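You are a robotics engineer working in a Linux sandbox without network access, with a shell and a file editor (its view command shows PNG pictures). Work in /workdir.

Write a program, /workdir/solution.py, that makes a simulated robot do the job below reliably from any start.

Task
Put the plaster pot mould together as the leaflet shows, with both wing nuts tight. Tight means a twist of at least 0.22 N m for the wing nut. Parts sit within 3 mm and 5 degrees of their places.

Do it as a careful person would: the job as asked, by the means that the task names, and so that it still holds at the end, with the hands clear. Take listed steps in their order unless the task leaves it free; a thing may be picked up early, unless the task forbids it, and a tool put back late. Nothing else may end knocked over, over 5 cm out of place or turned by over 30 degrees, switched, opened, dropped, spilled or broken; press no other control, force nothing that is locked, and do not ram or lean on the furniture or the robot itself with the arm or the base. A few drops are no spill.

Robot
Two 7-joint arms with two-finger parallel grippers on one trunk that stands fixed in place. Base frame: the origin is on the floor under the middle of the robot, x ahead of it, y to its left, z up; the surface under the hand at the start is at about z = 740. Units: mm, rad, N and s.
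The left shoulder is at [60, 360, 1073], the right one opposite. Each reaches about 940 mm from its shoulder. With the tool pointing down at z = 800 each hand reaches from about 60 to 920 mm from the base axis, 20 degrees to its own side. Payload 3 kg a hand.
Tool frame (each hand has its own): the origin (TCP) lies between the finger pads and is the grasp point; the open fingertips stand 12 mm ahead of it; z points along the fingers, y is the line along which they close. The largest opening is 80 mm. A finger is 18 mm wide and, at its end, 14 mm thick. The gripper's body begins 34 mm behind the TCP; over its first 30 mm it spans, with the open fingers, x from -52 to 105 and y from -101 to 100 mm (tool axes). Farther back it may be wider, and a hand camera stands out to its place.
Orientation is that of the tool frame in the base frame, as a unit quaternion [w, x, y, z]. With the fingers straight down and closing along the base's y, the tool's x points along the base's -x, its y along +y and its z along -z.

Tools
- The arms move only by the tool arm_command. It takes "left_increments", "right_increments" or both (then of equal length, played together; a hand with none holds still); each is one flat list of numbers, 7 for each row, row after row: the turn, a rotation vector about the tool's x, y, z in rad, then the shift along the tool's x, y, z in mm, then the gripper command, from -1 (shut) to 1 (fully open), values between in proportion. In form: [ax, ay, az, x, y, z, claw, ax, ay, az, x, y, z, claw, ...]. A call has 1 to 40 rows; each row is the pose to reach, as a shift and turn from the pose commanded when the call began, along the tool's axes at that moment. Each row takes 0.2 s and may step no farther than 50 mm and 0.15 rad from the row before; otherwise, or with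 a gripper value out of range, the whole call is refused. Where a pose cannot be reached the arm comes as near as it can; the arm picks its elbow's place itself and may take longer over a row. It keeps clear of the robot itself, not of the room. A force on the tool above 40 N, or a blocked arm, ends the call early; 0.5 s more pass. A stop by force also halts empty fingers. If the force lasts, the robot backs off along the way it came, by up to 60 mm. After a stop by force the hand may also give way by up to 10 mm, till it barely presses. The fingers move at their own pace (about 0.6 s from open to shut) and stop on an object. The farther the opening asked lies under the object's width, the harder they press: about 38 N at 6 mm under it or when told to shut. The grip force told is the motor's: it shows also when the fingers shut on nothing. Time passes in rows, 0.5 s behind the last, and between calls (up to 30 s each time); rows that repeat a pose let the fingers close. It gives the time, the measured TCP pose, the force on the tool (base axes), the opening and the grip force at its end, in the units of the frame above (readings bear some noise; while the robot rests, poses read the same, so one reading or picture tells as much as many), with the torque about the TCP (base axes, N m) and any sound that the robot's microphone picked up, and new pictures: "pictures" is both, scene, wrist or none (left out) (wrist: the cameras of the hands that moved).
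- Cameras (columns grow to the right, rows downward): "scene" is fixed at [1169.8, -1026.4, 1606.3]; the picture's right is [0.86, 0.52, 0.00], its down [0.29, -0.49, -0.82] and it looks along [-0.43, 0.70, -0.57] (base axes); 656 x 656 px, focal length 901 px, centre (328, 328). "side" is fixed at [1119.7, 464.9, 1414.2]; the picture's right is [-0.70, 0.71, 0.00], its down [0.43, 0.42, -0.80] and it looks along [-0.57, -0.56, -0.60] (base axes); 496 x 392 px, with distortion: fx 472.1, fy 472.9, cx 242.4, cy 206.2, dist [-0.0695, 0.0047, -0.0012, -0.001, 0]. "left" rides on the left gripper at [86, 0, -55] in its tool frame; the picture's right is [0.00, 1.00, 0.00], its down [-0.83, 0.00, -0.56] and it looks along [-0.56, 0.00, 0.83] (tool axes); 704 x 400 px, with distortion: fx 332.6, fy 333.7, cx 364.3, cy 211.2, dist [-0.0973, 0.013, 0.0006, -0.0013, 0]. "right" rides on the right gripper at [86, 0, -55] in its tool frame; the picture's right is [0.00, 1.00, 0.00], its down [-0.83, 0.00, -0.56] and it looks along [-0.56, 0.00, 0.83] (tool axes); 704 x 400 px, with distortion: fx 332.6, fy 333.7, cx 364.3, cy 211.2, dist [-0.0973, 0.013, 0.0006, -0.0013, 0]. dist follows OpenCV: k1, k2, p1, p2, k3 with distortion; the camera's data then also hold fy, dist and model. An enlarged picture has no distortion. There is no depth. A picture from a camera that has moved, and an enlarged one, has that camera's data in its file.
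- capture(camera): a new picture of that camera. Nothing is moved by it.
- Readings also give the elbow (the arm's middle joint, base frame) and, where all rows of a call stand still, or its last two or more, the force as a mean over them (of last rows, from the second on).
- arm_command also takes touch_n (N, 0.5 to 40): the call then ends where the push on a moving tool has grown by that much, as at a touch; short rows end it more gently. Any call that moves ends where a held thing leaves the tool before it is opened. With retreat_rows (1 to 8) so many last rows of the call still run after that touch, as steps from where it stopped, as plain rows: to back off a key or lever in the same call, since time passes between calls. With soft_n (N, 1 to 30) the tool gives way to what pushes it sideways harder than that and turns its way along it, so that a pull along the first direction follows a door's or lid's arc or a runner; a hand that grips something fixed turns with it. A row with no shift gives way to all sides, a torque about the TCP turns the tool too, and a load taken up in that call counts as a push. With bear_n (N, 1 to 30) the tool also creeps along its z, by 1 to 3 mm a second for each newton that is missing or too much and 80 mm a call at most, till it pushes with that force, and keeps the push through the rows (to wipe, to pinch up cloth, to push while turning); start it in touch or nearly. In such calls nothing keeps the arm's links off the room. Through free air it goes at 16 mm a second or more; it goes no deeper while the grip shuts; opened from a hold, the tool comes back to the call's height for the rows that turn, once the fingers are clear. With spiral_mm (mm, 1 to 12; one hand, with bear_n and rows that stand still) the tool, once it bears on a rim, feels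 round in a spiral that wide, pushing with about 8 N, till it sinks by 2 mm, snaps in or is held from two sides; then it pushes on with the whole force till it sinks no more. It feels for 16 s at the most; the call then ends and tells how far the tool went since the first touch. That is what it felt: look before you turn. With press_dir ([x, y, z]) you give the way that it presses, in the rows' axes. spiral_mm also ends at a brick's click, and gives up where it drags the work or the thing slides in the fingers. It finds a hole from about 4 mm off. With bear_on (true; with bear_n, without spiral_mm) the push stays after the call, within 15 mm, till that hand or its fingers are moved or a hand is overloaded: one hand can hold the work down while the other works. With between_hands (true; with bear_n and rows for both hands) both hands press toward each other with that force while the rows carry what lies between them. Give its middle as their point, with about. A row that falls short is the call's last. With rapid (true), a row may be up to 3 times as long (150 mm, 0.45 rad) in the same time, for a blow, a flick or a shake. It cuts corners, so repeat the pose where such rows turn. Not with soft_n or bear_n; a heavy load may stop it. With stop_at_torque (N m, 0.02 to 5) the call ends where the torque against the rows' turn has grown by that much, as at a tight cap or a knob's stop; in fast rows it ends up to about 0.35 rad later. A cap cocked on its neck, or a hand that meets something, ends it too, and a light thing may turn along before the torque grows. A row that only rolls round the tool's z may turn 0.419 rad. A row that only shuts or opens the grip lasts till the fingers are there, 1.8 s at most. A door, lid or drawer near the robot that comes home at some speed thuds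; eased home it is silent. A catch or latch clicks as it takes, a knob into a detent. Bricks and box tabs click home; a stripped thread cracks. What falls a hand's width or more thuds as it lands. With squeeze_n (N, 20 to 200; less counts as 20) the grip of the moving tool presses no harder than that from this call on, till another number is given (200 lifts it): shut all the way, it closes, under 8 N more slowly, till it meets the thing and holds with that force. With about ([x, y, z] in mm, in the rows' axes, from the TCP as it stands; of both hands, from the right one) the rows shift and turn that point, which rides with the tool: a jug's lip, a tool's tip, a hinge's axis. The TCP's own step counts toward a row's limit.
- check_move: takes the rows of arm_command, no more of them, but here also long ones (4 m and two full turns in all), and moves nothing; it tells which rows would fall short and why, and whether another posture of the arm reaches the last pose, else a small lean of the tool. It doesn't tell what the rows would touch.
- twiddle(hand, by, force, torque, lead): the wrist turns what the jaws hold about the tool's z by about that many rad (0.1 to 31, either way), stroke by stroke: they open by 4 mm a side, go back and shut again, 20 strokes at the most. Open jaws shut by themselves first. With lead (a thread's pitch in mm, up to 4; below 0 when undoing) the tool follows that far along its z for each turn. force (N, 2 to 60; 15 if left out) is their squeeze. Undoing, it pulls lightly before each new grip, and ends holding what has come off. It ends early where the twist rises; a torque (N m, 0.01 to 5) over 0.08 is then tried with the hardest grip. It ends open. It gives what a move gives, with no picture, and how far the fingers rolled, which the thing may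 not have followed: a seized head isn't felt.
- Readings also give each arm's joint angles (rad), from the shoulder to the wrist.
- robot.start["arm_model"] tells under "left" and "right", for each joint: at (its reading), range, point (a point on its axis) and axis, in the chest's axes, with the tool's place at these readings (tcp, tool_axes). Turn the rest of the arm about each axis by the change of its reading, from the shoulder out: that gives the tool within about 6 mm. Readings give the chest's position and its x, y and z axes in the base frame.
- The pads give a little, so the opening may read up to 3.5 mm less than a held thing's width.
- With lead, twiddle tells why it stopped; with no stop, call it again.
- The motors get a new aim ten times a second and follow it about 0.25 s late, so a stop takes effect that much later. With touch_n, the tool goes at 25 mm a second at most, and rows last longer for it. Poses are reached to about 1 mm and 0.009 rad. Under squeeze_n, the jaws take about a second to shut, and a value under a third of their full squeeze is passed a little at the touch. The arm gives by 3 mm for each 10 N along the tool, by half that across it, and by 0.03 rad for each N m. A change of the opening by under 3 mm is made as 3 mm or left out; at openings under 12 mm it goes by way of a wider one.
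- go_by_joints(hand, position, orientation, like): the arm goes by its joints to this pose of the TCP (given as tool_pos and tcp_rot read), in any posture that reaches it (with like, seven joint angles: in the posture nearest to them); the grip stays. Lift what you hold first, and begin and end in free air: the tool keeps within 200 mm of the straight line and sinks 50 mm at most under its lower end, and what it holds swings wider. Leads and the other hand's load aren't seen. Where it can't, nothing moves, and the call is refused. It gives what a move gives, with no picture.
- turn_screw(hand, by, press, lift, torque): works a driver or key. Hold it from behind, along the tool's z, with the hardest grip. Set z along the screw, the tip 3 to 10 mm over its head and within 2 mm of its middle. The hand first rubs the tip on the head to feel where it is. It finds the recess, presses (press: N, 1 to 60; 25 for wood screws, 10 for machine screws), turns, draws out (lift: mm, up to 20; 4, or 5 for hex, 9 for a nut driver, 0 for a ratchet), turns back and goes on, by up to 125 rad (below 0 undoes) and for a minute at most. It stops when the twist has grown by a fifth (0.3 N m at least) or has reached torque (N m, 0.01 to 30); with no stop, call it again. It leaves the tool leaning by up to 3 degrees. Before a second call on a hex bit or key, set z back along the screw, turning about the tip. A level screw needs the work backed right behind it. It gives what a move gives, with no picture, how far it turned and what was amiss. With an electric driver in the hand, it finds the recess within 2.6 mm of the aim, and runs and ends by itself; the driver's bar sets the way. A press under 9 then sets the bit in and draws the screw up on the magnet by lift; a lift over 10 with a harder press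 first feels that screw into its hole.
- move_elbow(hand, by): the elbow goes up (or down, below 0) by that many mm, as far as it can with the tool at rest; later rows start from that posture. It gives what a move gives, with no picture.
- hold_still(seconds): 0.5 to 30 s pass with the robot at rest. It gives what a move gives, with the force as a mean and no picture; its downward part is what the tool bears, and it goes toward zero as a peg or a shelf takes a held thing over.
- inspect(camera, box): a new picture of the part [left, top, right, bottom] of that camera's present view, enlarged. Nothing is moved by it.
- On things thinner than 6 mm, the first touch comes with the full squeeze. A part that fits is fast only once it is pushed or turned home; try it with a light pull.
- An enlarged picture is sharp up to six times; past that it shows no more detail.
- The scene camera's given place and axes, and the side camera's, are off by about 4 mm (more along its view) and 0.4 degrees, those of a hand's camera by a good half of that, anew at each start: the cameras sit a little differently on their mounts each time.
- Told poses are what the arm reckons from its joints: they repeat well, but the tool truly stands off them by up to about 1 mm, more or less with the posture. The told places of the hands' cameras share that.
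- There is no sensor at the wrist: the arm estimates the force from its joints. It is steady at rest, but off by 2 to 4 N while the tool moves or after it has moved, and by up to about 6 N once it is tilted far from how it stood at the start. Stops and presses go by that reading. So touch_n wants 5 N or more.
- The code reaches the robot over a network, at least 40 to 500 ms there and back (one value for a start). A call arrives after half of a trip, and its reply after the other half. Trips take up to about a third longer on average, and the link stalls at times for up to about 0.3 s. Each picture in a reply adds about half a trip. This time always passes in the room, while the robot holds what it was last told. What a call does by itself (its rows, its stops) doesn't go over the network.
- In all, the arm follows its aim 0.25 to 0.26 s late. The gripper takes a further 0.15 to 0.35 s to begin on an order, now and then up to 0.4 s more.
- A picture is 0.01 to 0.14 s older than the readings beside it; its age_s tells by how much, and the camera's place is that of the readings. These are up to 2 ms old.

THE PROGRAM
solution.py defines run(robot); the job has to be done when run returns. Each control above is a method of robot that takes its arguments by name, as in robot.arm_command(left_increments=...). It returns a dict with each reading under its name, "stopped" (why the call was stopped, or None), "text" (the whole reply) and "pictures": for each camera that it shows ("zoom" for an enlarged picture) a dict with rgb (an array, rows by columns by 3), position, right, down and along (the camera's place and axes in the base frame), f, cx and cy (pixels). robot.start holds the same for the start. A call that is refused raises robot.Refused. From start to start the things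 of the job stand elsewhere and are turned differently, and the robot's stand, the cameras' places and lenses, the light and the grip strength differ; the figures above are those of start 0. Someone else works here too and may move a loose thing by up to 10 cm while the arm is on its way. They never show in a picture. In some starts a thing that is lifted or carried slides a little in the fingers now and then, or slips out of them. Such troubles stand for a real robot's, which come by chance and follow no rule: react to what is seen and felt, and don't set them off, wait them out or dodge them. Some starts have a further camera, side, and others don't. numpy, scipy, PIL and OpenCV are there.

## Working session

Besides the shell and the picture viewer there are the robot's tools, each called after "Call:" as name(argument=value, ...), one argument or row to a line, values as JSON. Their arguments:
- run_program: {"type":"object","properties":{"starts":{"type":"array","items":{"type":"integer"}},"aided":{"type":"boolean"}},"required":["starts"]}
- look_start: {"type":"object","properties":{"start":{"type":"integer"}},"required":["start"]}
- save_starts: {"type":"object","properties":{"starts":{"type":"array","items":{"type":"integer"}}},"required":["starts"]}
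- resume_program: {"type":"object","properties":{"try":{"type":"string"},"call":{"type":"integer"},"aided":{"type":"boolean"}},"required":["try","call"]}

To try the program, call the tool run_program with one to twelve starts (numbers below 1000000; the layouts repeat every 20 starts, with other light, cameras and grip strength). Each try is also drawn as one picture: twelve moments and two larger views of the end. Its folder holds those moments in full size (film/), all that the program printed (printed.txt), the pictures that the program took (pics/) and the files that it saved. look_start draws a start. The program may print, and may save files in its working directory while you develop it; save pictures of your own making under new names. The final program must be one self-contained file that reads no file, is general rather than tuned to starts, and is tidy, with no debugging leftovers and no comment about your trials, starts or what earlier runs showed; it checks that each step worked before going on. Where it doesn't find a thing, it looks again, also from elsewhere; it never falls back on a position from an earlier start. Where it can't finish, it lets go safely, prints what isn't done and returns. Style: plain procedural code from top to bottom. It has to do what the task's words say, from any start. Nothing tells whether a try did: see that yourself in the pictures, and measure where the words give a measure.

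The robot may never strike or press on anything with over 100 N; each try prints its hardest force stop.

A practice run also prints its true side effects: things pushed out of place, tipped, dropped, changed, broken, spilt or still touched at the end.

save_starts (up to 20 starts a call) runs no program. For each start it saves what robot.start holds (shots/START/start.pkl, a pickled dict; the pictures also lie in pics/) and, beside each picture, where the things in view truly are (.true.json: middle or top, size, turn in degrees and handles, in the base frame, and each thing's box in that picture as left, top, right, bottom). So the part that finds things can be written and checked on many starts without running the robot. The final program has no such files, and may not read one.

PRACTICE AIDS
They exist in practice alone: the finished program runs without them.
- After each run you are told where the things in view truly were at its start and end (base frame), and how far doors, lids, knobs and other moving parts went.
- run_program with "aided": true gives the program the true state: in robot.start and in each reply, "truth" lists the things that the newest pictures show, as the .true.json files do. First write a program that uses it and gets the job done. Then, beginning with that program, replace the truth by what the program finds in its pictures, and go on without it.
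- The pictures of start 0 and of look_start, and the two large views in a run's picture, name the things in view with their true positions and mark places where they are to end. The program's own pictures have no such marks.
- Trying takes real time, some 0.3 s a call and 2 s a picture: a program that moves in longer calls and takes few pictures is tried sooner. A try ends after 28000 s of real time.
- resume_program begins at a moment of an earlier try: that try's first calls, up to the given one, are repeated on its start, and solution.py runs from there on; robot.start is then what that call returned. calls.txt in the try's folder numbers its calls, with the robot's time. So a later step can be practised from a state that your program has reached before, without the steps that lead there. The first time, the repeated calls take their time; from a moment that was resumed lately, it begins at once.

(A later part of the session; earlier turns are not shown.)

```bash
cd /workdir; cat src/37_search.py src/55_survey.py src/90_main.py
```

```text
# ---------------------------------------------------------------- searching the pictures

# Each kind's colour against the table's, as logarithms of red/green, blue/green and green, and how much it varies.
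PLASTER, BOARD = ((0.19, -0.19, 0.45), (0.08, 0.08, 0.25)), ((0.32, -0.41, 0.22), (0.06, 0.07, 0.22))
TINTS = {"table": ((0, 0, 0), (0.09, 0.09, 0.6)), "floor": ((0.3, -0.3, -1.1), (0.2, 0.2, 0.4)),
         "leaflet": ((0.2, -0.2, 0.2), (0.08, 0.08, 0.5)),
         "block board": BOARD, "rail board": BOARD, "base": ((0.42, -0.4, -0.2), (0.06, 0.08, 0.2)),
         "plate": ((-0.33, -0.48, 0.1), (0.14, 0.12, 0.4)), "foot": PLASTER, "side": PLASTER,
         "pin": ((0.35, -0.8, 0.05), (0.15, 0.18, 0.6)), "nut": ((0.14, -0.14, -0.2), (0.12, 0.13, 0.5))}
CONTRARY = {"leaflet": {"table": 2, "floor": 2}, "block board": {"base": 1}, "rail board": {"base": 1, "plate": 1}}

# The turns from upright in which each kind can come to rest, the likeliest first.
QUARTER = np.pi / 2
RESTS = {"foot": [0 * X, X * QUARTER, Y * QUARTER], "pin": [0 * X, Y * QUARTER, Y * np.pi],
         "side": [0 * X, X * QUARTER, -X * QUARTER, Y * QUARTER, -Y * QUARTER],
         "nut": [0 * X, X * 1.69, X * 2.11, Y * 0.7, X * np.pi]}

# Further turns in which a nut is found: lying with one wing tip down, or leaning on an edge.
SLUMPS = {"nut": [rotation_of(turn(X * 1.69) @ turn(Z * k * 0.24)) for k in BOTH]
                 + [turn(Z * heading)[:3, 0] * 0.55 for heading in (0, 0.8, -0.8)]}


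def table_tint(views):
    """The table's colour as one camera sees it."""
    tints = np.vstack([view["tint"][::8, ::8].reshape(-1, 3) for view in views])
    blueness = tints[:, 1] - tints[:, 0]
    return np.median(tints[blueness > np.percentile(blueness, 35)], axis=0)


def resemblance(view, kind):
    """For each pixel how like a kind's its colour is, from 0 to 1."""
    mean, spread = np.array(TINTS[kind], np.float32)
    alike = np.exp(-0.5 * np.square((view["tint"] - cell["tint"][view["hand"]] - mean) / spread).sum(2))
    return np.maximum(alike, (view["smooth"].min(2) > 235) & (TINTS[kind] is PLASTER))


def covered(view, things, border=0):
    """The pixels at which these things are to be seen."""
    mask = np.zeros(view["size"][::-1], np.uint8)
    for thing in things:
        for solid in MODELS[thing["kind"]]["pieces"]:
            corners = pixels_of(view, carry(thing["pose"], solid)).clip(-3e4, 3e4).astype(np.int32)
            cv2.fillConvexPoly(mask, cv2.convexHull(corners), 1)
    return cv2.dilate(mask, np.ones((2 * border + 1,) * 2, np.uint8)) > 0


def traits_of(view, kind, blur, known):
    """For each pixel: the direction of the edges near it as a doubled angle, how well its colour suits the kind, and 1."""
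    across, down = (cv2.Sobel(view["smooth"], cv2.CV_32F, *order, scale=1 / 8) for order in ((1, 0), (0, 1)))
    xx, yy, xy = (across ** 2).sum(2), (down ** 2).sum(2), (across * down).sum(2)
    colour = resemblance(view, kind)
    if kind == "nut":
        colour *= 2 * cv2.GaussianBlur((xx + yy) / (xx + yy + 100), (0, 0), 2)
    for other, weight in CONTRARY.get(kind, {}).items():
        colour -= weight * resemblance(view, other)
    traits = np.dstack([(xx - yy) / (xx + yy + 50), 2 * xy / (xx + yy + 50), colour.clip(-2, 1)]).astype(np.float32)
    traits[covered(view, known, 2)] = 0, 0, -2 * (kind == "leaflet")
    sigma = blur * view["f"] / (view["camera"][2, 3] - TABLE)
    traits = cv2.GaussianBlur(traits, (0, 0), sigma) * [0.6 * sigma + 0.5, 0.6 * sigma + 0.5, 1]
    return np.dstack([traits, np.ones(colour.shape)]).astype(np.float32)


def sample(view, image, points):
    """The image's values where rows of points show, zero where they don't, and their pixels."""
    lens = np.column_stack([np.eye(3, 2) * view["f"], [*view["middle"], 1]])
    pixels = cv2.perspectiveTransform(np.ascontiguousarray(points, np.float32), lens @ inverse(view["camera"])[:3])
    return cv2.remap(image, pixels, None, cv2.INTER_NEAREST), pixels


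def template_of(kind, rest):
    """Points on a resting thing: on the edges it shows from above, just ahead along them, in its colour, not in its colour."""
    pose = standing(kind, rest, [600, 0, TABLE], 0)
    above = {"camera": shift([600, 0, 3000]) @ DOWN, "f": 2260, "middle": np.full(2, 500), "size": np.full(2, 1000), "blinds": []}
    points, _, normals, lengths = edges_in_view(MODELS[kind], pose, above, most=2000)
    chosen = np.searchsorted(np.cumsum(lengths), (np.arange(64) + 0.5) * lengths.sum() / 64)
    groups = [points[chosen], points[chosen] + np.column_stack([normals[chosen, ::-1], np.zeros(64)])]
    heights = np.full(MAP_SIZE, TABLE)
    cells, tops = tops_of({"kind": kind, "pose": pose})
    heights[cells] = np.maximum(tops, TABLE)
    apart = cv2.distanceTransform((heights == TABLE).astype(np.uint8), cv2.DIST_L2, 3)
    raised = (heights > TABLE + BOARD_TOP + 1) & ("board" in kind)
    for region in ((apart == 0) & ~raised, raised | ((apart > 7) & (apart < 9))):
        spots = np.column_stack([np.argwhere(region) + MAP_CORNER, heights[region]])
        groups.append(spots[np.random.default_rng(0).choice(len(spots), 32)])
    return carry(inverse(pose), np.vstack(groups))


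def agreement(poses, template, views, traits):
    """How well the views bear out each pose of a template."""
    points = spread_over(poses, template)
    flat = np.ptp(points[0, :, 2]) < 29
    sums = np.zeros((len(poses), 128, 2), np.float32)
    for view, image in zip(views, traits):
        near = np.flatnonzero(sample(view, image, points[:, :64:8])[0][..., 3].any(1))
        if len(near):
            values, pixels = sample(view, image, points[near])
            x, y = (pixels[:, 64:128, k] - pixels[:, :64, k] for k in range(2))
            along = (values[:, :64, 0] * (y * y - x * x) - values[:, :64, 1] * 2 * x * y) / (x * x + y * y + 1e-6)
            values[:, 64:128, 2], values[:, 64:128, 3] = along.clip(-0.2, 1), values[:, :64, 3]
            sums[near] += values[:, 64:, 2:]
    return sum(weight * part[..., 0].mean(1) / (part[..., 1].mean(1) + 0.4)
               for weight, part in zip((1, 0.7, -0.7 * flat), np.split(sums, (64, 96), axis=1)))


def likely_spots(kind, views, traits, ground, around, within, step):
    """The spots on the table, a step apart, at which the colours speak most for a thing of the kind."""
    radius = MODELS[kind]["radius"]
    spots = np.stack(np.meshgrid(*(np.arange(-far, far, step) + middle for middle, far in zip(around, within))), -1)
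    levels = ground[cells_under(spots)]
    points = np.dstack([spots, levels + min(MODELS[kind]["centre"][2], 15)]).astype(np.float32)
    sums = sum(sample(view, image, points)[0] for view, image in zip(views, traits))
    free = (levels < TABLE + 120) & (cell["clutter"][cells_under(spots)] == TABLE)
    suits, edged = (ndimage.gaussian_filter(free * image / (sums[..., 3] + 0.3), 0.33 * radius / step)
                    for image in (sums[..., 2].clip(0), np.hypot(sums[..., 0], sums[..., 1])))
    if kind in PLACES:
        suits *= (0.1 + edged) * suits / (ndimage.maximum_filter(suits, int(2 * radius / step)) + 1e-6)
    return spots.reshape(-1, 2)[np.argsort(-suits, axis=None)[:900]]


def search(kind, views, known, around=(660, 0), within=(380, 620), tries=8):
    """Poses in which the views show a thing of a kind, apart from the known things; the most credible first."""
    model, loose = MODELS[kind], kind in PLACES
    step = 2.2 + model["radius"] / 22
    ground = heights_of([thing for thing in known if thing["kind"] not in PLACES or "place" in thing])
    hiding = [thing for thing in known if not loose or thing["kind"] in (*PLACES, "leaflet")]
    if kind == "leaflet":
        views = [dict(view, smooth=np.dstack([60 * resemblance(view, "table")] * 3)) for view in views]
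    traits = [traits_of(view, kind, 0.45 * step, hiding) for view in views]
    spots = likely_spots(kind, views, traits, ground, around, within, step)
    under = model["skin"][::len(model["skin"]) // 80]
    count = int(2.5 * model["radius"] / step) * 2
    poses, scores, templates = [], [], []
    for rank, rest in enumerate(RESTS.get(kind, [0 * X]) + SLUMPS.get(kind, [])):
        template, doubt = template_of(kind, rest), 0.04 * rank if rank < 5 else 0.08
        for yaw in np.arange(count) * 2 * np.pi / count:
            batch = np.tile(standing(kind, rest, np.zeros(3), yaw), (len(spots), 1, 1))
            batch[:, :2, 3] += spots
            points = spread_over(batch, under)
            beneath = ground[cells_under(0.8 * points + 0.2 * points.mean(1, keepdims=True))]
            batch[:, 2, 3] += (beneath - points[..., 2]).max(1).clip(TABLE) if loose else TABLE
            poses.append(batch)
            scores.append(agreement(batch, template, views, traits) - doubt)
            templates += [(template, doubt)] * len(spots)
    poses, scores, found = np.vstack(poses), np.concatenate(scores), []
    middles = spread_over(poses, model["centre"][None])[:, 0]
    if kind == "leaflet":
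        turned_away = (poses[:, :2, 1] * (middles[:, :2] - around)).sum(1) < 0
        scores[turned_away] = -1
    for _ in range(tries):
        best = scores.argmax()
        thing = {"kind": kind, "pose": poses[best]}
        showing = [view for view in views if inside(view, pixels_of(view, outline_of(thing))).any()]
        template, doubt = templates[best]
        pose, quality = fit(model, poses[best], showing, step, neighbours_of(thing, known), LOOSE if loose else STANDING)
        if not loose:
            slid = np.array([pose @ shift([x, y, 0]) for x in range(-80, 81, 8) for y in range(-80, 81, 8)])
            pose, quality = fit(model, slid[agreement(slid, template, views, traits).argmax()], showing, 8,
                                neighbours_of(thing, known), STANDING)
        found.append((quality + agreement(pose[None], template, views, traits)[0] - doubt, pose))
        near = np.linalg.norm(middles - middles[best], axis=1) < 0.5 * model["radius"] + 5
        twins = np.array(spins_of(poses[best], SPINS[kind]))[:, :3, :3]
        scores[near] -= 0.04
        scores[np.flatnonzero(near)[np.einsum("nij,kij->nk", poses[near, :3, :3], twins).max(1) > 2.5]] = -1
    return sorted(found, key=lambda result: -result[0])


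def map_clutter(views):
    """Marks where the views show neither the table nor a known thing as a heap to keep clear of."""
    spots = np.moveaxis(np.mgrid[:MAP_SIZE[0]:2, :MAP_SIZE[1]:2], 0, 2) + MAP_CORNER
    points = np.dstack([spots, np.full(spots.shape[:2], TABLE)]).astype(np.float32)
    warmth = np.full(spots.shape[:2], np.nan)
    for view in views:
        tint = view["tint"] - cell["tint"][view["hand"]]
        values = sample(view, np.float32(tint[..., 0] - tint[..., 1]) * ~covered(view, cell["things"], 6), points)[0]
        warmth = np.fmin(warmth, np.where(values == 0, np.nan, values))
    labels, count = ndimage.label(ndimage.binary_opening(warmth > 0.25, np.ones((11, 11))))
    heaps = np.isin(labels, 1 + np.flatnonzero(ndimage.mean(np.nan_to_num(warmth), labels, np.arange(count) + 1) > 0.42))
    depth = ndimage.distance_transform_edt(np.kron(ndimage.binary_fill_holes(heaps), np.ones((2, 2))))
    cell["clutter"] = (TABLE + np.minimum(12 + depth, 60) * (depth > 0)).astype(np.float32)


# ---------------------------------------------------------------- finding things

SURVEY_ROWS = ((490, 0.44), (660, 0.35), (720, -0.05))
TILE = box((-0.72, 0.72), (-0.57, 0.24), (1,)) * 400
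CREDIBLE = 0.7


def survey_poses(hand, sideways):
    """Tool poses high above the hand's half of the table, in the order of a round trip."""
    return [shift([x, HANDED[hand] * y, 1060]) @ DOWN @ turn(Y * pitch)
            for y, rows in zip(sideways, (SURVEY_ROWS, SURVEY_ROWS[::-1])) for x, pitch in rows]


def tiles_from(hand, sideways):
    """Wide views of strips of the table that lie so far to the hand's side."""
    views = []
    for tool in survey_poses(hand, sideways):
        travel(hand, tool, 80)
        views.append(take_view(hand, carry(tool_pose(hand) @ cell["mount"][hand], TILE), margin=0))
    return views


def survey():
    """Calibrates the hand cameras and maps everything on the table."""
    views = []
    for hand in HANDS:
        for tool in survey_poses(hand, (420, 140))[1:]:
            travel(hand, tool, 80)
            if calibrate_camera(hand):
                break
        tiles = tiles_from(hand, (420, 140))
        cell["tint"][hand] = table_tint(tiles)
        views += tiles
    cell["clutter"][:] = TABLE
    for kinds in (("rail board", "block board", "base", "plate", "leaflet", "foot", "side", "side"),
                  ("pin", "pin", "nut", "nut")):
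        for kind in kinds:
            merit, pose = search(kind, views, cell["things"], tries=8 if kind in PLACES else 4)[0]
            if kind not in PLACES:
                pose[2, 3] = TABLE
            if kind in PLACES or kind == "base" or merit > CREDIBLE:
                cell["things"].append({"kind": kind, "pose": pose})
            note("survey", cell["things"][-1], merit=merit)
        map_clutter(views)
    cell["base"] = things_of("base")[0]
    cell["base"]["place"] = np.eye(4)


def things_of(kind):
    return [thing for thing in cell["things"] if thing["kind"] == kind]


def apart_from(thing):
    """The things that neither are this one nor go with it."""
    return [other for other in cell["things"] if other is not thing and not ("place" in thing and "place" in other)]


def look_closely(thing):
    """Measures a thing's pose from two sides. Tells whether it is there."""
    kind, model, views = thing["kind"], MODELS[thing["kind"]], views_of(thing)
    if len(views) < 2:
        return False
    if kind == "base":
        pose, merit = fit(model, thing["pose"], views, 8, neighbours_of(thing), STANDING)[0], np.inf
    else:
        merit, pose = search(kind, views, apart_from(thing), middle_of(thing)[:2], (16, 16), tries=6)[0]
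    shown = min(support(model, pose, [view], neighbours_of(thing)) for view in views)
    note("close", dict(thing, pose=pose), views, merit=merit, shown=shown)
    if shown < (0.42 if kind == "base" else SEEN) or merit < CREDIBLE:
        return False
    if kind in PLACES:
        gap = gaps_under(carry(pose, model["skin"]), {0: heights_of(apart_from(thing))}, (0,))[0]
        pose = shift(-Z * gap * (abs(gap) < 2.5)) @ pose
    put_at(thing, pose)
    return True


def lookouts(thing):
    """Sets of wide views, first of the strip where a thing last was, then twice of the whole table."""
    y = np.clip(middle_of(thing)[1], -450, 450)
    yield tiles_from(HANDS[int(y < 0)], (abs(y),)), (660, y), (380, 200)
    for sideways in ((420, 140), (290, 20)):
        yield [view for hand in HANDS for view in tiles_from(hand, sideways)], (660, 0), (380, 620)


def locate(thing):
    """Measures where a thing is; if it isn't where it was, looks for it from elsewhere."""
    if look_closely(thing):
        return
    for views, around, within in lookouts(thing):
        tried = []
        for merit, pose in search(thing["kind"], views, apart_from(thing), around, within):
            note("candidate", dict(thing, pose=pose), merit=merit)
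            if merit > CREDIBLE and len(tried) < 2 and all(np.linalg.norm(pose[:3, 3] - place) > 25 for place in tried):
                tried.append(pose[:3, 3])
                put_at(thing, pose)
                if look_closely(thing):
                    return
    raise Unfinished(f"the {thing['kind']} is nowhere to be seen")


# ---------------------------------------------------------------- the job

NUT_REACH = 775.0


def draw_base_near():
    """Slides the base along its length by its near stud, if the far one is at the end of both arms' reach."""
    base = cell["base"]
    studs = sorted((carry(base["pose"], [k * STUD_X, 0, STUD_TOP - 14]) for k in BOTH), key=lambda stud: stud[0])
    maps, way = height_maps(without=base), unit(studs[0] - studs[1])
    rim = carry(base["pose"], MODELS["base"]["skin"])
    pulls = [pull for pull in range(0, 43, 3) if not pull or gaps_under(rim + pull * way, maps, (7,))[0] > -1]
    pull = min(pulls, key=lambda pull: max(NUT_REACH, min(np.linalg.norm((studs[1] + pull * way - shoulder)[:2])
                                                          for shoulder in SHOULDERS.values())))
    if pull < 9:
        return
    tools = np.array([shift(studs[0]) @ turn(Z * (yaw_of(base["pose"]) + k * QUARTER)) @ DOWN for k in range(4)])
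    costs = np.array([effort_of(hand, tools) + crowding_of(hand, tools, np.full(4, 8), maps, 12)
                      + crowding_of(hand, shift(pull * way) @ tools, np.full(4, 8), maps, 12) for hand in HANDS])
    side, best = np.unravel_index(costs.argmin(), costs.shape)
    hand, tool = HANDS[side], tools[best]
    travel(hand, shift(Z * 45) @ tool, 32)
    if press_to(hand, tool, step=5) < 2.5:
        set_opening(hand, 0)
        note("stud", hand=hand, pull=pull)
        if opening_of(hand) > 4:
            start = tool_pose(hand)
            glide(hand, shift(pull * way) @ start, step=4, touch_n=25)
            put_at(base, tool_pose(hand) @ inverse(start) @ base["pose"])
    draw_off(hand, 32)
    locate(base)


def free_goals(kind):
    """The places on the base that still lack a part of this kind, in each turn in which it may sit there."""
    taken = [carry(part["place"], MODELS[kind]["centre"])[:2] for part in things_of(kind) if "place" in part]
    free = [place for place in PLACES[kind]
            if all(np.linalg.norm(carry(place, MODELS[kind]["centre"])[:2] - spot) > 10 for spot in taken)]
    if kind == "nut":
        return [like for place in free for like in spins_of(shift(Z * THREAD_START) @ place, 24)]
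    return [like for place in free for like in likenesses(kind, place)]


def recover():
    """After a setback: puts a part that is still held back where it came from, and measures the mould anew."""
    hand = cell["busy"]
    if cell["load"]:
        glide(hand, shift(Z * 15) @ aim_of(hand), step=3, touch_n=15)
        set_down(hand, cell["move"]["start"])
    locate(cell["base"])


def persist(step, *arguments):
    """Does a step, again and again with a recovery after each setback, till it tells that it is done."""
    troubled = False
    for _ in range(10):
        try:
            checkpoint(step, arguments)
            if troubled:
                recover()
                troubled = False
            if step(*arguments):
                return
        except (Setback, cell["robot"].Refused) as setback:
            print(f"Trying again: {setback}.")
            troubled = True
    raise Unfinished("it went wrong too often")


def advance(part):
    """Moves a part once, to its place or on toward it. Tells whether it now is in its place."""
    locate(part)
    places = free_goals(part["kind"])
    there = min(places, key=lambda place: misplacement(part, place))
    if part["kind"] != "nut" and misplacement(part, there) < 1.5 and sits_right(part, there):
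        return True
    move = plan_move(part, [cell["base"]["pose"] @ place for place in places])
    if not move:
        raise Setback(f"there is no way to grip the {part['kind']}")
    note("plan " + xdesc(move))
    hand, place = move["hand"], inverse(cell["base"]["pose"]) @ move["end"]
    take(part, move)
    if not move["final"]:
        set_down(hand, move["end"])
        return False
    if part["kind"] == "nut":
        start_thread(hand, place)
        return True
    seat(hand, place)
    let_go(hand)
    return sits_right(part, place)


def screw_on(nut):
    """Puts a nut on a stud and runs it down to just above the plate. Tells whether it is there."""
    if "place" in nut and not found_on_stud(nut, views_of(nut)):
        del nut["place"]
    if "place" in nut:
        reach_nut(nut)
    elif not advance(nut):
        return False
    try:
        run_down(nut)
    finally:
        draw_off(nut["hand"], WINGS_FREE)
    return True


def tighten_both():
    """Tightens the nuts in turn till neither turns any further."""
    turns = []
    for nut in things_of("nut")[::-1] * 4:
        turns.append(tighten(nut))
        if len(turns) > 2 and max(turns[-2:]) < 0.2:
            return True
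    return False


def retire():
    """Lets go of whatever is held where it can't fall, and takes the hand away."""
    hand = cell["busy"]
    for step in (lambda: cell["load"] and set_down(hand, cell["move"]["start"]),
                 lambda: cell["load"] and let_go(hand),
                 lambda: hand and travel(hand, PARKED[hand], 80)):
        try:
            step()
        except (Setback, cell["robot"].Refused) as setback:
            print(f"While clearing the hands: {setback}.")


def run(robot):
    cell.update(robot=robot, readings=dict(robot.start), opening={hand: 80 for hand in HANDS}, busy="right", load=None,
                things=[], grips={}, moulds={}, tint={}, clutter=np.full(MAP_SIZE, 1015, np.float32), headroom=16)
    cell.update(mount={hand: told_mount(hand) for hand in HANDS}, aim={hand: tool_pose(hand) for hand in HANDS})
    left = ["base", *(kind for kind in PLACES for _ in PLACES[kind]), "tightening"]
    try:
        survey()
        locate(cell["base"])
        draw_base_near()
        left.remove("base")
        for kind in PLACES:
            for part in things_of(kind):
                persist(screw_on if kind == "nut" else advance, part)
                left.remove(kind)
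        persist(tighten_both)
        print("The mould is put together and both wing nuts are tight.")
    except (Unfinished, Setback, robot.Refused) as trouble:
        print(f"Stopped, because {trouble}. Not done: {', '.join(left)}.")
    retire()
```

```bash
cd /workdir; cat src/40_plan.py src/50_moves.py src/58_handling.py
```

```text
# ---------------------------------------------------------------- planning grips

FINGER_TIP, WING_SPAN = 12.3, 42.6

# Where the fingers may hold each kind: the point between them, the line along which they close, the width there,
# how far the fingertips may reach past the point, and what speaks against the place.
HOLDS = {
    "foot": [((x, 0, 13), Y, 58, (4, 8), (x / 45) ** 2) for x in range(-45, 46, 15)]
            + [((k * 28, y, 11), Z, 22, (4, 8), 0.5) for k in BOTH for y in (-14, 0, 14)],
    "pin": [((0, 0, 21), Y, 12, (-1, 0, 3, 6), 0)],
    "side": [((0, 14.5, 34), Y, 29, (4, 8), 0)]
            + [((k * CAVITY_X, 21.75, 36), Y, 14.5, (4,), 1.5) for k in BOTH]
            + [((k * 49, 14.5, z), Y, 29, (4, 8), 2.0) for k in BOTH for z in (20, 32)]
            + [((k * 30, y, 23), Z, 46, (4, 8), 0.5) for k in BOTH for y in (12, 21)],
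    "plate": [((x, 0, 6), Y, 58, (1, 3.8), (x / 25) ** 2) for x in range(-30, 31, 15)],
    "nut": [((0, 0, 5.5), Y, 19, (3.2,), 0), ((0, 0, 12.5), X, WING_SPAN, (-0.5, 1.5, 3.5, 5.5), 0.5),
            ((0, 0, 7.5), Z, 15, (-2, 1, 4), 3.0)],
}

# The turns from upright in which a part may be stood on the table between two grips,
# and the leans from which it rocks back upright when it is let go.
STANDS = {"foot": [0 * X, Y * QUARTER], "pin": [0 * X, Y * QUARTER], "side": [0 * X, Y * QUARTER, -Y * QUARTER],
          "plate": [0 * X], "nut": [0 * X, X * 1.69]}
ROCKS = {"nut": [X * 0.3, Y * 0.3, X * 0.55, Y * 0.55]}
GOAL, START = -1, -2


def gap_between(model, points):
    near = points[((points > model["low"] - 3) & (points < model["high"] + 3)).all(1)]
    return distance_to(model, near).min(initial=3.0)


def grips_on(kind):
    """All tool poses, in a part's own frame, that hold it with the pads alone; with their widths and costs."""
    if kind not in cell["grips"]:
        model, grips = MODELS[kind], []
        for point, closing, width, bites, cost in HOLDS[kind]:
            for angle in np.arange(48) * np.pi / 24:
                along = turn(closing * angle)[:3, :3] @ (X if closing[2] else -Z)
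                for way, bite in ((way, bite) for way in BOTH for bite in bites):
                    tool = shift(point - (FINGER_TIP - bite) * along)
                    tool[:3, :3] = np.column_stack([np.cross(way * closing, along), way * closing, along])
                    fingers = np.vstack([finger_points(tool[None], width + gap)[0] for gap in (1, 9)])
                    if gap_between(model, fingers) > 0 and gap_between(model, carry(tool, HAND["skin"])) > 2.9:
                        grips.append((tool, width, cost + 0.2 * (max(bites) - bite)))
        cell["grips"][kind] = [np.array(column) for column in zip(*grips)]
    return cell["grips"][kind]


def spins_of(pose, count):
    return [pose @ turn(Z * 2 * np.pi * k / count) for k in range(count)]


def likenesses(kind, pose):
    """The poses in which a part can't be told from one in this pose."""
    if kind == "pin":
        level = np.arctan2(pose[2, 1], pose[2, 0])
        return spins_of(pose @ turn(Z * level), 24 if lean_of(pose) < 0.5 else 2)
    return spins_of(pose, 1 if kind == "side" else 2)


def standing(kind, turned, place, yaw):
    """The pose of a part that is turned from upright and stands with its middle over a place."""
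    pose = turn(Z * yaw) @ turn(turned) @ shift(-MODELS[kind]["centre"])
    return shift(place - Z * carry(pose, MODELS[kind]["corners"])[:, 2].min()) @ pose


def levelled(kind, pose):
    """The nearest pose with the same middle in which a part could rest on level ground."""
    rests = [turn(rest) for rest in RESTS.get(kind, [0 * X])]
    turns = [turn_onto(like[:3, :3] @ rest[2, :3], Z) for like in likenesses(kind, pose) for rest in rests]
    return turn_about(carry(pose, MODELS[kind]["centre"]), min(turns, key=np.linalg.norm)) @ pose


def free_places(thing, maps):
    """Level places on the table or a board with room for a part and the hand round it, well spread out."""
    kernel = np.ones((2 * int(MODELS[thing["kind"]]["radius"]) + 25,) * 2, np.uint8)
    highest, lowest = cv2.dilate(maps[0], kernel), cv2.erode(maps[0], kernel)
    room = ndimage.distance_transform_edt(maps[0] < TABLE + BOARD_TOP + 5)
    spots = np.mgrid[450:801:10, -420:421:10].reshape(2, -1).T
    cells = cells_under(spots)
    level = (highest[cells] - lowest[cells] < 1.5) & (highest[cells] < TABLE + BOARD_TOP + 3)
    worth = room[cells].clip(0, 110) - 0.25 * np.linalg.norm(spots - (middle_of(thing)[:2] + [600, 0]) / 2, axis=1)
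    places = []
    for spot in np.column_stack([spots, maps[0][cells]])[level][np.argsort(-worth[level])]:
        if len(places) < 8 and all(np.linalg.norm(spot - place) > 90 for place in places):
            places.append(spot)
    return places


def stations_of(thing, goals, maps):
    """The poses in which a part may be taken up, let go on its way, and left for good.

    Each comes with what speaks against it, and with START, GOAL or the number of the pose that the part settles in.
    """
    kind = thing["kind"]
    stations = [(start, 12 * angle_between(pose, start), START)
                for pose in likenesses(kind, thing["pose"]) for start in (pose, levelled(kind, pose))]
    for place in free_places(thing, maps):
        for yaw in np.arange(12) * np.pi / 6:
            upright = len(stations)
            for k, turned in enumerate(STANDS[kind] + ROCKS.get(kind, [])):
                stations.append((standing(kind, turned, place, yaw), 3.5 + 0.7 * k, upright + k * (k < len(STANDS[kind]))))
    return [np.array(column) for column in zip(*stations, *((goal, 0, GOAL) for goal in goals))]


def cheapest_way(costs, settled):
    """Up to three moves, each as hand, station, next station and grip, that take a part to a goal at least cost."""
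    onward, stages, way = np.full(len(settled), np.inf), [], []
    for _ in range(3):
        leaving = costs + np.select([settled == START, settled == GOAL], [np.inf, 0], onward[settled])[:, None]
        taking = costs + leaving.min(1, keepdims=True)
        onward = taking.min((0, 2))
        stages.append((taking, leaving))
    station = np.where(settled == START, onward, np.inf).argmin()
    while station != GOAL and np.isfinite(onward[station]):
        taking, leaving = stages.pop()
        side, grip = np.unravel_index(taking[:, station].argmin(), taking[:, station].shape)
        way.append((side, station, leaving[side, :, grip].argmin(), grip))
        station = settled[way[-1][2]]
    return way


def sight_blocked(hand, tools, point, maps):
    """For each tool pose whether something stands between the hand's camera and a point."""
    rays = np.linspace((tools @ cell["mount"][hand])[:, :3, 3], point, 50, axis=1)[:, :40]
    return gaps_under(rays, maps, (4,))[0] < 0


def plan_move(thing, goals):
    """The best move that takes a part to one of its goals, or on toward them; None if there is none."""
    maps = height_maps(without=thing)
    grips, widths, grip_costs = grips_on(thing["kind"])
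    poses, drawbacks, settled = stations_of(thing, goals, maps)
    tools = poses[:, None] @ grips
    costs = np.array([effort_of(hand, tools.reshape(-1, 4, 4)).reshape(len(poses), -1) + 0.4 * (hand != cell["busy"])
                      for hand in HANDS]) + drawbacks[:, None] + grip_costs / 2
    if thing["kind"] == "nut":
        costs[:, -len(goals):, (grips[:, 2, 2] > -0.999) | (widths > 20)] = np.inf
    checked = set()
    while way := cheapest_way(costs, settled):
        unchecked = {(move[0], station) for move in way for station in move[1:3]} - checked
        checked |= unchecked
        for side, station in unchecked:
            some = np.flatnonzero(np.isfinite(costs[side, station]))
            costs[side, station, some] += crowding_of(HANDS[side], tools[station, some], widths[some], maps)
            if thing["kind"] == "pin":
                costs[side, station, some] += 2 * sight_blocked(HANDS[side], tools[station, some], poses[station, :3, 3] + 15 * Z, maps)
        if not unchecked:
            side, start, end, grip = way[0]
            if not within_reach(HANDS[side], tools[[start], grip]):
                costs[side, start, grip] = np.inf
            elif not within_reach(HANDS[side], tools[[start, end], grip]):
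                costs[side, end, grip] = np.inf
            else:
                return {"hand": HANDS[side], "start": poses[start], "end": poses[end], "grip": grips[grip],
                        "width": widths[grip], "final": len(way) == 1}
    return None


# ---------------------------------------------------------------- moving and looking

PARKED = {hand: shift([470, HANDED[hand] * 500, 1090]) @ DOWN for hand in HANDS}
SEEN = 0.3
LOOSE, STANDING = (5, 5, 3, 0.15, 0.15, 0.15), (8, 8, 0.7, 0.003, 0.003, 0.1)


def make_way(hand):
    """Parks the other hand, if that is the one at work."""
    if cell["busy"] not in (hand, None):
        travel(cell["busy"], PARKED[cell["busy"]], 80)
        cell["busy"] = None


def raise_elbow(hand):
    """Brings the elbow back up if the arm has let it swing out."""
    drop = postures_for(hand, tool_pose(hand)[None])["elbow"][0, 2] - cell["readings"][hand + "_elbow"][2]
    if drop > 20:
        note("elbow", hand=hand, drop=drop, q=np.array(cell["readings"][hand + "_joint angles"]))
        call("move_elbow", hand=hand, by=float(drop))
        cell["aim"][hand] = tool_pose(hand)
        note("raised", hand=hand, q=np.array(cell["readings"][hand + "_joint angles"]), s=cell["readings"]["stopped"])


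def travel(hand, goal, opening=None):
    """Takes a hand and its load to a pose, over everything on the table; the fingers open only once they are clear."""
    make_way(hand)
    cell["busy"] = hand
    raise_elbow(hand)
    before = cell["opening"][hand]
    opening = before if opening is None else opening
    load = carry(cell["grasp"], MODELS[cell["load"]["kind"]]["skin"]) if cell["load"] else None
    rise, onward = route(hand, aim_of(hand), goal, max(opening, opening_of(hand)), load, height_maps(cell["load"]))
    stopped = play(hand, rise + onward, [before] * len(rise) + [opening] * len(onward))
    if stopped:
        cell["headroom"] = min(cell["headroom"] + 12, 40)
    if stopped or np.linalg.norm(tool_pose(hand)[:3, 3] - goal[:3, 3]) > 8:
        note("travel", hand=hand, goal=goal[:3, 3], stopped=stopped, q=np.array(cell["readings"][hand + "_joint angles"]))
        raise Setback(f"the {hand} hand didn't get where it was sent")
    raise_elbow(hand)


def viewpoints(point, distance, without=None):
    """The hand best placed to look at a point, and two poses from which its camera sees it from different sides."""
    maps, all_maps = height_maps(without), height_maps()
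    turns = np.array([turn(Z * yaw) @ DOWN @ turn(Y * pitch)
                      for yaw in np.arange(12) * np.pi / 6 for pitch in (-0.1, 0.2, 0.5)])
    pairs = []
    for hand in HANDS:
        cameras = turns @ cell["mount"][hand]
        sights = cameras[:, :3, 2]
        tools = turns.copy()
        tools[:, :3, 3] = point - cameras[:, :3, 3] - sights * distance
        lifts = lifts_for(hand, tools, 80, None, all_maps)
        tools[:, 2, 3] += lifts
        rays = point - sights[:, None] * np.linspace(30, distance, 60)[:, None]
        costs = effort_of(hand, tools) + lifts / 8 + 6 * (gaps_under(rays, maps, (4,))[0] < 0) + (hand != cell["busy"])
        apart = np.arccos(np.clip(sights @ sights.T, -1, 1))
        rolls = rolls_for(hand, tools)
        both = costs[:, None] + costs + 12 * (0.75 - apart).clip(0) + 0.5 * np.abs(rolls[:, None] - rolls)
        first, second = np.unravel_index(both.argmin(), both.shape)
        pairs.append((both.min(), hand, [tools[first], tools[second]]))
    cost, hand, tools = min(pairs, key=lambda pair: pair[0])
    return hand, tools if np.isfinite(cost) else []


def middle_of(thing):
    return carry(thing["pose"], MODELS[thing["kind"]]["centre"])


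def outline_of(thing):
    return carry(thing["pose"], MODELS[thing["kind"]]["corners"])


def neighbours_of(thing, things=None):
    """The models and poses of the things that may hide parts of this one."""
    return [(MODELS[other["kind"]], shift(-3 * Z * ("board" in other["kind"])) @ other["pose"])
            for other in (cell["things"] if things is None else things)
            if other is not thing and np.linalg.norm(middle_of(other) - middle_of(thing))
            < MODELS[other["kind"]]["radius"] + MODELS[thing["kind"]]["radius"] + 50]


def views_of(thing):
    """Two close views of a thing from different sides."""
    hand, tools = viewpoints(middle_of(thing), 150 + 1.3 * MODELS[thing["kind"]]["radius"], thing)
    views = []
    for tool in tools:
        travel(hand, tool, 80)
        views.append(take_view(hand, outline_of(thing), margin=14))
    return [view for view in views if view]


def put_at(thing, pose):
    """Notes a thing's pose; if it belongs to the mould, the rest of the mould goes with it."""
    thing["pose"] = pose
    if "place" in thing:
        for member in cell["things"]:
            if "place" in member:
                member["pose"] = pose @ inverse(thing["place"]) @ member["place"]


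def refit(thing, views, reach, spread, guesses=()):
    """Fits a thing to the views, from where it is thought to be and from the guesses. Tells whether they show it."""
    views = [view for view in views if view]
    fits = [fit(MODELS[thing["kind"]], pose, views, reach, neighbours_of(thing), spread)
            for pose in (thing["pose"], *guesses)]
    pose, quality = max(fits, key=lambda result: result[1] + 0.03 * (result is fits[0]))
    before = thing["pose"]
    if quality > SEEN:
        put_at(thing, pose)
    note("refit", thing, views, q=quality, by=pose[:3, 3] - before[:3, 3], all=np.array([f[1] for f in fits]))
    return quality > SEEN


def refit_mould(views, reach=3.5):
    """Fits the base and what sits on it to the views. Tells whether they show it."""
    base, views = cell["base"], [view for view in views if view]
    members = [thing for thing in cell["things"] if "place" in thing and thing["kind"] not in ("pin", "nut")]
    if len(members) not in cell["moulds"]:
        cell["moulds"][len(members)] = joined([(MODELS[thing["kind"]], thing["place"]) for thing in members])
    others = neighbours_of(base, [thing for thing in cell["things"] if not any(thing is member for member in members)])
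    level = shift([*base["pose"][:2, 3], TABLE]) @ turn(Z * yaw_of(base["pose"]))
    pose, quality = fit(cell["moulds"][len(members)], level, views, reach, others, (1.5, 1.5, 0.7, 0.003, 0.003, 0.012))
    note("mould", dict(base, pose=pose, model=cell["moulds"][len(members)], others=others), views, q=quality, by=pose[:3, 3] - base["pose"][:3, 3])
    if quality > SEEN:
        put_at(base, pose)
    return quality > SEEN


# ---------------------------------------------------------------- taking and placing

# How each kind comes to its place: two offsets from it at which the hand looks, and one from which it feels its way.
APPROACHES = {"foot": [(0, 0, 100), (0, 0, 14), (0, 0, 10)], "pin": [(0, 0, 85), (0, 0, 18), (0, 0, 14)],
              "side": [(0, 4, 75), (0, 4, 14), (0, 0.7, 7)], "plate": [(0, 60, 45), (0, 0, 30), (0, 0, 23)],
              "nut": [(0, 0, 35), (0, 0, 7), (0, 0, 4.2)]}


def way_out(tool):
    """The direction nearest to straight up in which the fingers slide off what is between them."""
    return unit(Z - tool[:3, 1] * tool[2, 1])


def widest_opening(hand, tool, width, thing):
    """The opening, as generous as the things around allow, with which to come down on a part."""
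    maps = height_maps(without=thing)
    slacks = [slack for slack in (10, 7, 4.5) if width + 2 * slack <= 80]
    crowding = [crowding_of(hand, tool[None], np.array([width]), maps, slack)[0] for slack in slacks]
    return width + 2 * slacks[int(np.argmin(crowding)) if np.isfinite(crowding[-1]) else -1]


def draw_off(hand, opening):
    """Opens the fingers so far and draws them off what they held."""
    cell["load"] = None
    set_opening(hand, opening)
    glide(hand, shift(way_out(aim_of(hand)) * 30) @ aim_of(hand), step=8, rest=0)


def let_go(hand):
    draw_off(hand, widest_opening(hand, tool_pose(hand), cell["move"]["width"], cell["load"]))


def take(part, move):
    """Grips a part as the move says and lifts it."""
    hand, width = move["hand"], move["width"]
    part["pose"] = min(likenesses(part["kind"], part["pose"]), key=lambda pose: angle_between(pose, move["start"]))
    tool = move["start"] @ move["grip"]
    grip, opening = inverse(part["pose"]) @ tool, widest_opening(hand, tool, width, part)
    travel(hand, shift(way_out(tool) * 45) @ tool, opening)
    view = take_view(hand, outline_of(part), margin=8)
    height = part["pose"][2, 3]
    if view and not refit(part, [view], 3, (1, 1, 0.3, 0.005, 0.005, 0.02)):
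        raise Setback(f"the {part['kind']} is no longer where it was")
    tool = shift(Z * (height - part["pose"][2, 3])) @ part["pose"] @ grip
    settle_at(hand, shift(way_out(tool) * 30) @ tool)
    # The tip of a lying nut's wing rests on the ground, so the fingertips have to go right down to that.
    deeper = 3.5 * (width == WING_SPAN)
    short = press_to(hand, shift(-Z * deeper) @ tool, step=4) - deeper
    if short < 2.5:
        set_opening(hand, 0)
    note("gripped", hand=hand, short=short, width=width)
    if short >= 2.5 or abs(opening_of(hand) - width + 1.5) > 3.5:
        draw_off(hand, opening)
        raise Setback(f"the fingers missed the {part['kind']}")
    cell.update(load=part, move=move, grasp=inverse(tool_pose(hand)) @ part["pose"])
    glide(hand, shift(Z * 20) @ aim_of(hand), step=7, rest=0)


def tool_for(pose):
    """Where the tool must be for the held part to have this pose."""
    return pose @ inverse(cell["grasp"])


def measure_load(hand, view):
    """Sees how the part lies in the hand, where it may have turned or slid. Tells whether the view shows it."""
    part, tool = cell["load"], tool_pose(hand)
    guesses = [tool @ shift(Z * slide) @ turn(Y * pivot) @ inverse(cell["move"]["grip"])
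               for slide in (0, 5, 10) for pivot in (-0.25, 0, 0.25)]
    if part["kind"] == "nut":
        guesses += [part["pose"] @ turn(Z * k * 0.45) for k in BOTH]
    shown = refit(part, [view], 4, (2, 2, 2, 0.05, 0.05, 0.05), guesses)
    cell["grasp"] = inverse(tool) @ part["pose"]
    return shown


def set_down(hand, pose):
    """Stands the held part on the table in this pose."""
    travel(hand, tool_for(shift(Z * 25) @ pose))
    if measure_load(hand, take_view(hand, outline_of(cell["load"]), margin=12)):
        settle_at(hand, tool_for(shift(Z * 8) @ pose))
    short = press_to(hand, tool_for(shift(-Z * 3) @ pose), force=6, step=2)
    note("down", cell["load"], hand=hand, short=short)
    let_go(hand)


def bring_over(hand, place, first=False):
    """Brings the held part over its place, high up at first and then close, and sees part and mould in one picture."""
    part = cell["load"]
    offset = APPROACHES[part["kind"]][0 if first else 1]
    (travel if first else settle_at)(hand, tool_for(cell["base"]["pose"] @ place @ shift(offset)))
    around = carry(cell["base"]["pose"] @ place, box((-25, 25), (-25, 25), (-8, 0)))
    view = take_view(hand, np.vstack([outline_of(part), around]), margin=10)
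    if not measure_load(hand, view) and first:
        raise Setback(f"the {part['kind']} isn't to be seen in the fingers")
    if not refit_mould([view], 4 if first else 2) and first:
        raise Setback("the mould is no longer where it was")


def lower_into(hand, place):
    """Lowers the held part into its place till it touches. Gives how far above its place it then is."""
    part, pose = cell["load"], cell["base"]["pose"] @ place
    settle_at(hand, tool_for(pose @ shift(APPROACHES[part["kind"]][2])))
    press_to(hand, tool_for(shift(-Z * 2.5) @ pose), step=2.5)
    note("touch", hand=hand, off=part["pose"][:3, 3] - pose[:3, 3])
    return part["pose"][2, 3] - pose[2, 3]


def seat(hand, place):
    """Puts the held part into its place on the base, feeling for the way in if it catches."""
    part = cell["load"]
    bring_over(hand, place, first=True)
    for attempt in range(3):
        bring_over(hand, place)
        high = lower_into(hand, place)
        if attempt and high > 1.7:
            before = tool_pose(hand)
            play(hand, [aim_of(hand)] * 2, bear_n=8, spiral_mm=3, press_dir=[float(n) for n in -before[2, :3]])
            high -= before[2, 3] - tool_pose(hand)[2, 3]
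            note("spiral", hand=hand, high=high)
        if high < 1.7:
            return
        glide(hand, shift(Z * max(APPROACHES[part["kind"]][1][2] - high, 3)) @ aim_of(hand), step=5)
    raise Setback(f"the {part['kind']} doesn't go into its place")


def misplacement(part, place):
    """How far a part is from a place on the base, as a share of what is still right."""
    there = cell["base"]["pose"] @ place
    apart = np.linalg.norm(middle_of(part) - carry(there, MODELS[part["kind"]]["centre"]))
    turned = lean_of(part["pose"]) if part["kind"] == "pin" else angle_between(part["pose"], there)
    return max(apart / 2.2, turned / 0.07)


def sits_right(part, place):
    """Looks whether a part that was let go sits in its place; if so, it belongs to the mould from now on."""
    views = views_of(part)
    shown = refit(part, views, 3, (2, 2, 2, 0.03, 0.03, 0.03))
    refit_mould(views)
    note("sits", part, off=(inverse(cell["base"]["pose"] @ place) @ part["pose"])[:3, 3], share=misplacement(part, place))
    if shown and misplacement(part, place) < 1:
        part.update(place=place, pose=cell["base"]["pose"] @ place)
    return "place" in part
```

```bash
cd /workdir; cat exp_common.py | head -70; cat lg.sh; ls runs | tail -20; grep -n "" runs/026_start6/log.txt | grep -v TRUE | tail -45 | cut -c1-190
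```

```text
import pickle,time
np.set_printoptions(precision=2,suppress=True,linewidth=150)
NAMES={'mould base':'base','plaster foot piece':'foot','drain pin':'pin','plaster side piece':'side','pouring plate':'plate','wing nut':'nut'}
def xinit(robot):
    cell.update(robot=robot,readings=dict(robot.start),opening={h:80 for h in HANDS})
    cell['mount']={h:told_mount(h) for h in HANDS}; cell['truth0']=robot.start.get('truth')
def xtruth(kind):
    out=[]
    for t in cell['truth0']:
        if NAMES.get(t['name'])==kind:
            out.append(shift(t['centre'])@turn(Z*np.radians(t['yaw']))@shift(-MODELS[kind]['centre']))
    return out
def lookpose(hand,p,dist,R):
    c=R@cell['mount'][hand]; return shift(np.array(p)-c[:3,3]-c[:3,2]*dist)@R
def xsave(name,view,items=()):
    im=view['rgb'].copy()
    for m,T in items:
        for p in edges_in_view(m,T,view,[o for o in items if o[1] is not T],most=1500)[1]: cv2.circle(im,(int(round(p[0]*16)),int(round(p[1]*16))),8,(255,0,0),-1,cv2.LINE_AA,4)
    cv2.imwrite(name+'.png',im[...,::-1])
    pickle.dump({k:v for k,v in view.items() if k!='smooth'},open(name+'.pkl','wb'))
def xlook(hand,kind,T,name,reach=4,others=(),**kw):
    m=MODELS[kind]; v=take_view(hand,carry(T,m['corners']),margin=8)
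    T2,q=fit(m,T,[v],reach,others,**kw); xsave(name,v,[(m,T2)]); print(name,'q %.2f'%q,T2[:3,3],'lean %.1f'%np.degrees(lean_of(T2)),'yaw %.1f'%np.degrees(np.arctan2(T2[1,0],T2[0,0]))); return T2
def st(hand,msg=''):
    r=cell['readings']; print(msg,'p',np.array(r[hand+'_tool_pos']),'F',force_on(hand),'Tz',r[hand+'_wrist_torque'][2],'gap',opening_of(hand),'gf',r[hand+'_grip_force'],r['stopped'] or '', {k:v for k,v in r.items() if 'sound' in k or 'heard' in k})
def xthings(truth):
    things=[]; cell['clutter']=np.full(MAP_SIZE,TABLE,np.float32)
    for t in truth:
        k=NAMES.get(t['name']) or {'leaflet':'leaflet'}.get(t['name'])
        if t['name']=='ware board': k='block board' if t['size'][0]<210 else 'rail board'
        if t['name']=='tea towel':
            i,j=(np.array(t['centre'][:2])-MAP_CORNER).astype(int); cell['clutter'][i-100:i+100,j-80:j+80]=798
        if k:
            R=turn(Z*np.radians(t['yaw']))@turn(X*np.radians(t['tilt'] if t['tilt']>20 else 0))
            things.append({'kind':k,'pose':shift(t['centre'])@R@shift(-MODELS[k]['centre'])})
    cell['things']=things; cell.setdefault('grips',{})
def xdesc(m):
    a,b=m['start']@m['grip'],m['end']@m['grip']; L=lambda T:np.degrees(np.arccos(np.clip(-T[2,2],-1,1)))*np.sign(T[2,0]+1e-9)
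    return '%s w%.0f g%s pitch %.0f>%.0f roll %.1f>%.1f %s %s lean %.0f'%(m['hand'][0],m['width'],m['grip'][:3,3].round(),L(a),L(b),*rolls_for(m['hand'],[a,b]),'FINAL' if m['final'] else 'stop',m['end'][:3,3].round(),np.degrees(lean_of(m['end'])))
def note(what,thing=None,views=(),**kw):
    n=cell['n']=cell.get('n',0)+1; s='%d t%.0f %s'%(n,cell['readings'].get('t',0),what)
    if thing:
        T=thing['pose']; s+=' %s %s yaw %.1f lean %.1f'%(thing['kind'],T[:3,3],np.degrees(np.arctan2(T[1,0],T[0,0])),np.degrees(lean_of(T)))
        for k,v in enumerate(views):
            if v: xsave('n%03d_%d_%s'%(n,k,thing['kind']),v,[(thing.get('model') or MODELS[thing['kind']],T)],thing['others'] if 'others' in thing else neighbours_of(thing))
    h=kw.pop('hand',None)
    if h: r=cell['readings']; s+=' p %s F %s Tz %.2f gap %.1f'%(np.array(r[h+'_tool_pos']),force_on(h),r[h+'_wrist_torque'][2],opening_of(h))
    s=' '.join(' '.join([s,*['%s %s'%(k,np.round(v,2) if isinstance(v,(float,np.floating,np.ndarray)) else v) for k,v in kw.items()]]).split()); open('log.txt','a').write(s+'\n')
def xsave(name,view,items=(),others=()):
    im=view['rgb'].copy()
    for m,T in items:
        for p in edges_in_view(m,T,view,others,most=1500)[1]: cv2.circle(im,(int(round(p[0]*16)),int(round(p[1]*16))),8,(255,0,0),-1,cv2.LINE_AA,4)
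    cv2.imwrite(name+'.jpg',im[...,::-1])
    pickle.dump({**{k:v for k,v in view.items() if k not in('smooth','blinds','tint')},'blinds':[b[1] for b in view['blinds']],'pose':items[0][1] if items else None},open(name+'.pkl','wb'))
def xresume(robot):
    pics={h:robot.capture(camera=h) for h in (*HANDS,'scene')}
    robot.start.update(robot.hold_still(seconds=0.5)); robot.start['pictures']={h:pics[h]['pictures'][h] for h in HANDS}
    xinit(robot); seen={}
    for p in pics.values():
        for t in p.get('truth',[]): seen[(t['name'],tuple(t['centre']))]=t
    xthings(list(seen.values())); cell.update(load=None,busy=None)
def xupdate(th):
    c=[t for t in call('capture',camera='scene')['truth'] if NAMES.get(t['name'])==th['kind']]
    t=min(c,key=lambda t:np.linalg.norm(t['centre']-middle_of(th)))
    th['pose']=shift(t['centre'])@turn(Z*np.radians(t['yaw']))@shift(-MODELS[th['kind']]['centre'])

_call=call
def call(control,**a):
#!/bin/bash
# lg.sh run start
grep -v "survey\|calibrate" runs/$1_start$2/log.txt | sed 's/ all \[.*//' | cut -c1-${3:-150}
024_start7
024_start8
025_start12
025_start14
025_start3
025_start4
025_start6
026_start0
026_start1
026_start10
026_start12
026_start13
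026_start2
026_start3
026_start6
026_start7
026_start8
027_start8
028_start8
029_start8
139:114 t406 mould base [647.6 132.74 738.86] yaw -166.8 lean 0.2 q 0.73 by [-1.28 0.21 -0.09]
140:115 t406 nut nut [569.98 114.9 844.59] yaw 123.1 lean 0.2 q 0.63 n 5 high 5.62 off [0.19 0.15] lag -0.0
141:116 t415 stroke p [568.9 116.2 857.1] F [-3.6 1.6 1. ] Tz 0.03 gap 17.3 turned 3.13 high 5.0 s None e [-2.04 2.09]
142:117 t423 stroke p [572.4 114.8 858.5] F [0.6 3.7 1.6] Tz 0.01 gap 16.7 turned 3.14 high 4.38 s None e [1.46 0.69]
143:118 t431 stroke p [569.2 113.4 858.5] F [-6.4 -2. 2.7] Tz 0.05 gap 15.6 turned 3.13 high 3.76 s None e [-1.74 -0.71]
152:119 t431 mould base [646.28 128.25 739.94] yaw -168.6 lean 0.3 q 0.33 by [-1.32 -4.49 1.08]
153:120 t431 nut nut [566.96 112.24 837.95] yaw -39.8 lean 0.5 q 0.24 n 53 high -1.52 off [-0.3 -0.09] lag 0.3
154:>>> Trying again: a wing nut isn't to be seen on its stud.
155:121 t435 checkpoint screw_on calls 242
156:122 t442 close base [645.32 125.88 739.6 ] yaw -168.9 lean 0.2 merit inf shown 0.3
157:123 t455 candidate base [643.93 134.43 738.95] yaw 11.4 lean 0.0 merit 1.19
163:124 t467 close base [642.13 134.55 740. ] yaw 11.1 lean 0.2 merit inf shown 0.76
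164:125 t476 nut nut [720.96 149.72 844.22] yaw -72.7 lean 0.4 q 0.07 n 53 high 4.26 off [0.21 0.02] lag -0.27
165:126 t485 close nut [734.26 135.69 836.75] yaw 105.9 lean 6.3 merit 0.17 shown 0.07
166:127 t495 candidate nut [704.35 294.59 744.58] yaw 12.8 lean 29.5 merit 0.77
167:128 t509 close nut [717.99 303.5 748.02] yaw 31.0 lean 93.6 merit 0.28 shown 0.07
168:129 t509 candidate nut [672.2 292.64 745.02] yaw 23.7 lean 31.0 merit 0.76
169:130 t518 close nut [694.64 302.97 752.56] yaw -24.2 lean 90.4 merit 0.28 shown 0.07
170:131 t518 candidate nut [724.12 295.65 744.7 ] yaw 11.3 lean 30.0 merit 0.75
171:132 t518 candidate nut [736.34 296.11 744.86] yaw -14.6 lean 28.9 merit 0.68
172:133 t518 candidate nut [653.76 292.47 744.66] yaw 11.7 lean 29.5 merit 0.68
173:134 t518 candidate nut [692.78 293.22 739.88] yaw 8.5 lean 1.3 merit 0.65
174:135 t518 candidate nut [719.28 298.83 749.18] yaw -21.9 lean 96.3 merit 0.62
175:136 t518 candidate nut [754.55 301.12 749.4 ] yaw -23.2 lean 97.9 merit 0.53
176:137 t553 candidate nut [ 779.06 -611.8 744.83] yaw -79.2 lean 31.9 merit 1.01
177:138 t567 close nut [ 783.24 -632.31 746.18] yaw -89.9 lean 90.6 merit 0.41 shown 0.05
178:139 t567 candidate nut [ 779.17 -585.65 744.86] yaw -78.8 lean 32.4 merit 0.97
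179:140 t577 close nut [ 783.2 -606.84 745.92] yaw -90.2 lean 90.5 merit 0.41 shown 0.06
180:141 t577 candidate nut [ 779.13 -624.47 745.06] yaw -99.9 lean 31.8 merit 0.89
181:142 t577 candidate nut [ 779.44 -604.93 750. ] yaw -91.6 lean 30.1 merit 0.83
182:143 t577 candidate nut [ 781.66 -566.29 754.07] yaw 59.0 lean 31.4 merit 0.82
183:144 t577 candidate nut [ 775.06 -571.07 760.43] yaw 53.4 lean 97.3 merit 0.78
184:145 t577 candidate nut [ 780.12 -566.7 750.17] yaw -87.4 lean 32.5 merit 0.74
185:146 t577 candidate nut [ 775.25 -625.05 747.18] yaw 97.7 lean 30.7 merit 0.7
186:147 t616 candidate nut [ 592.33 -389.5 757.04] yaw 95.5 lean 98.3 merit 0.78
187:148 t632 close nut [ 624.04 -405.49 774.29] yaw -87.3 lean 86.9 merit 0.45 shown 0.09
188:149 t632 candidate nut [ 779.13 -576.74 745.53] yaw -79.2 lean 32.6 merit 0.77
189:150 t642 close nut [ 782.73 -594.04 743.6 ] yaw -73.9 lean 87.1 merit 0.43 shown 0.08
190:151 t642 candidate nut [ 776.88 -566.07 745.21] yaw 174.1 lean 33.2 merit 0.65
191:152 t642 candidate nut [307.95 104.85 744.96] yaw -96.4 lean 40.9 merit 0.65
192:153 t642 candidate nut [ 773.97 -563.58 760.26] yaw 97.3 lean 95.0 merit 0.62
193:154 t642 candidate nut [ 767.89 -575.11 755.42] yaw 73.6 lean 96.4 merit 0.61
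194:155 t642 candidate nut [300.05 117.97 750.55] yaw 76.5 lean 102.0 merit 0.52
195:156 t642 candidate nut [802.79 305.99 749.54] yaw -10.5 lean 99.8 merit 0.47
196:>>> Stopped, because the nut is nowhere to be seen. Not done: nut, nut, tightening.
```

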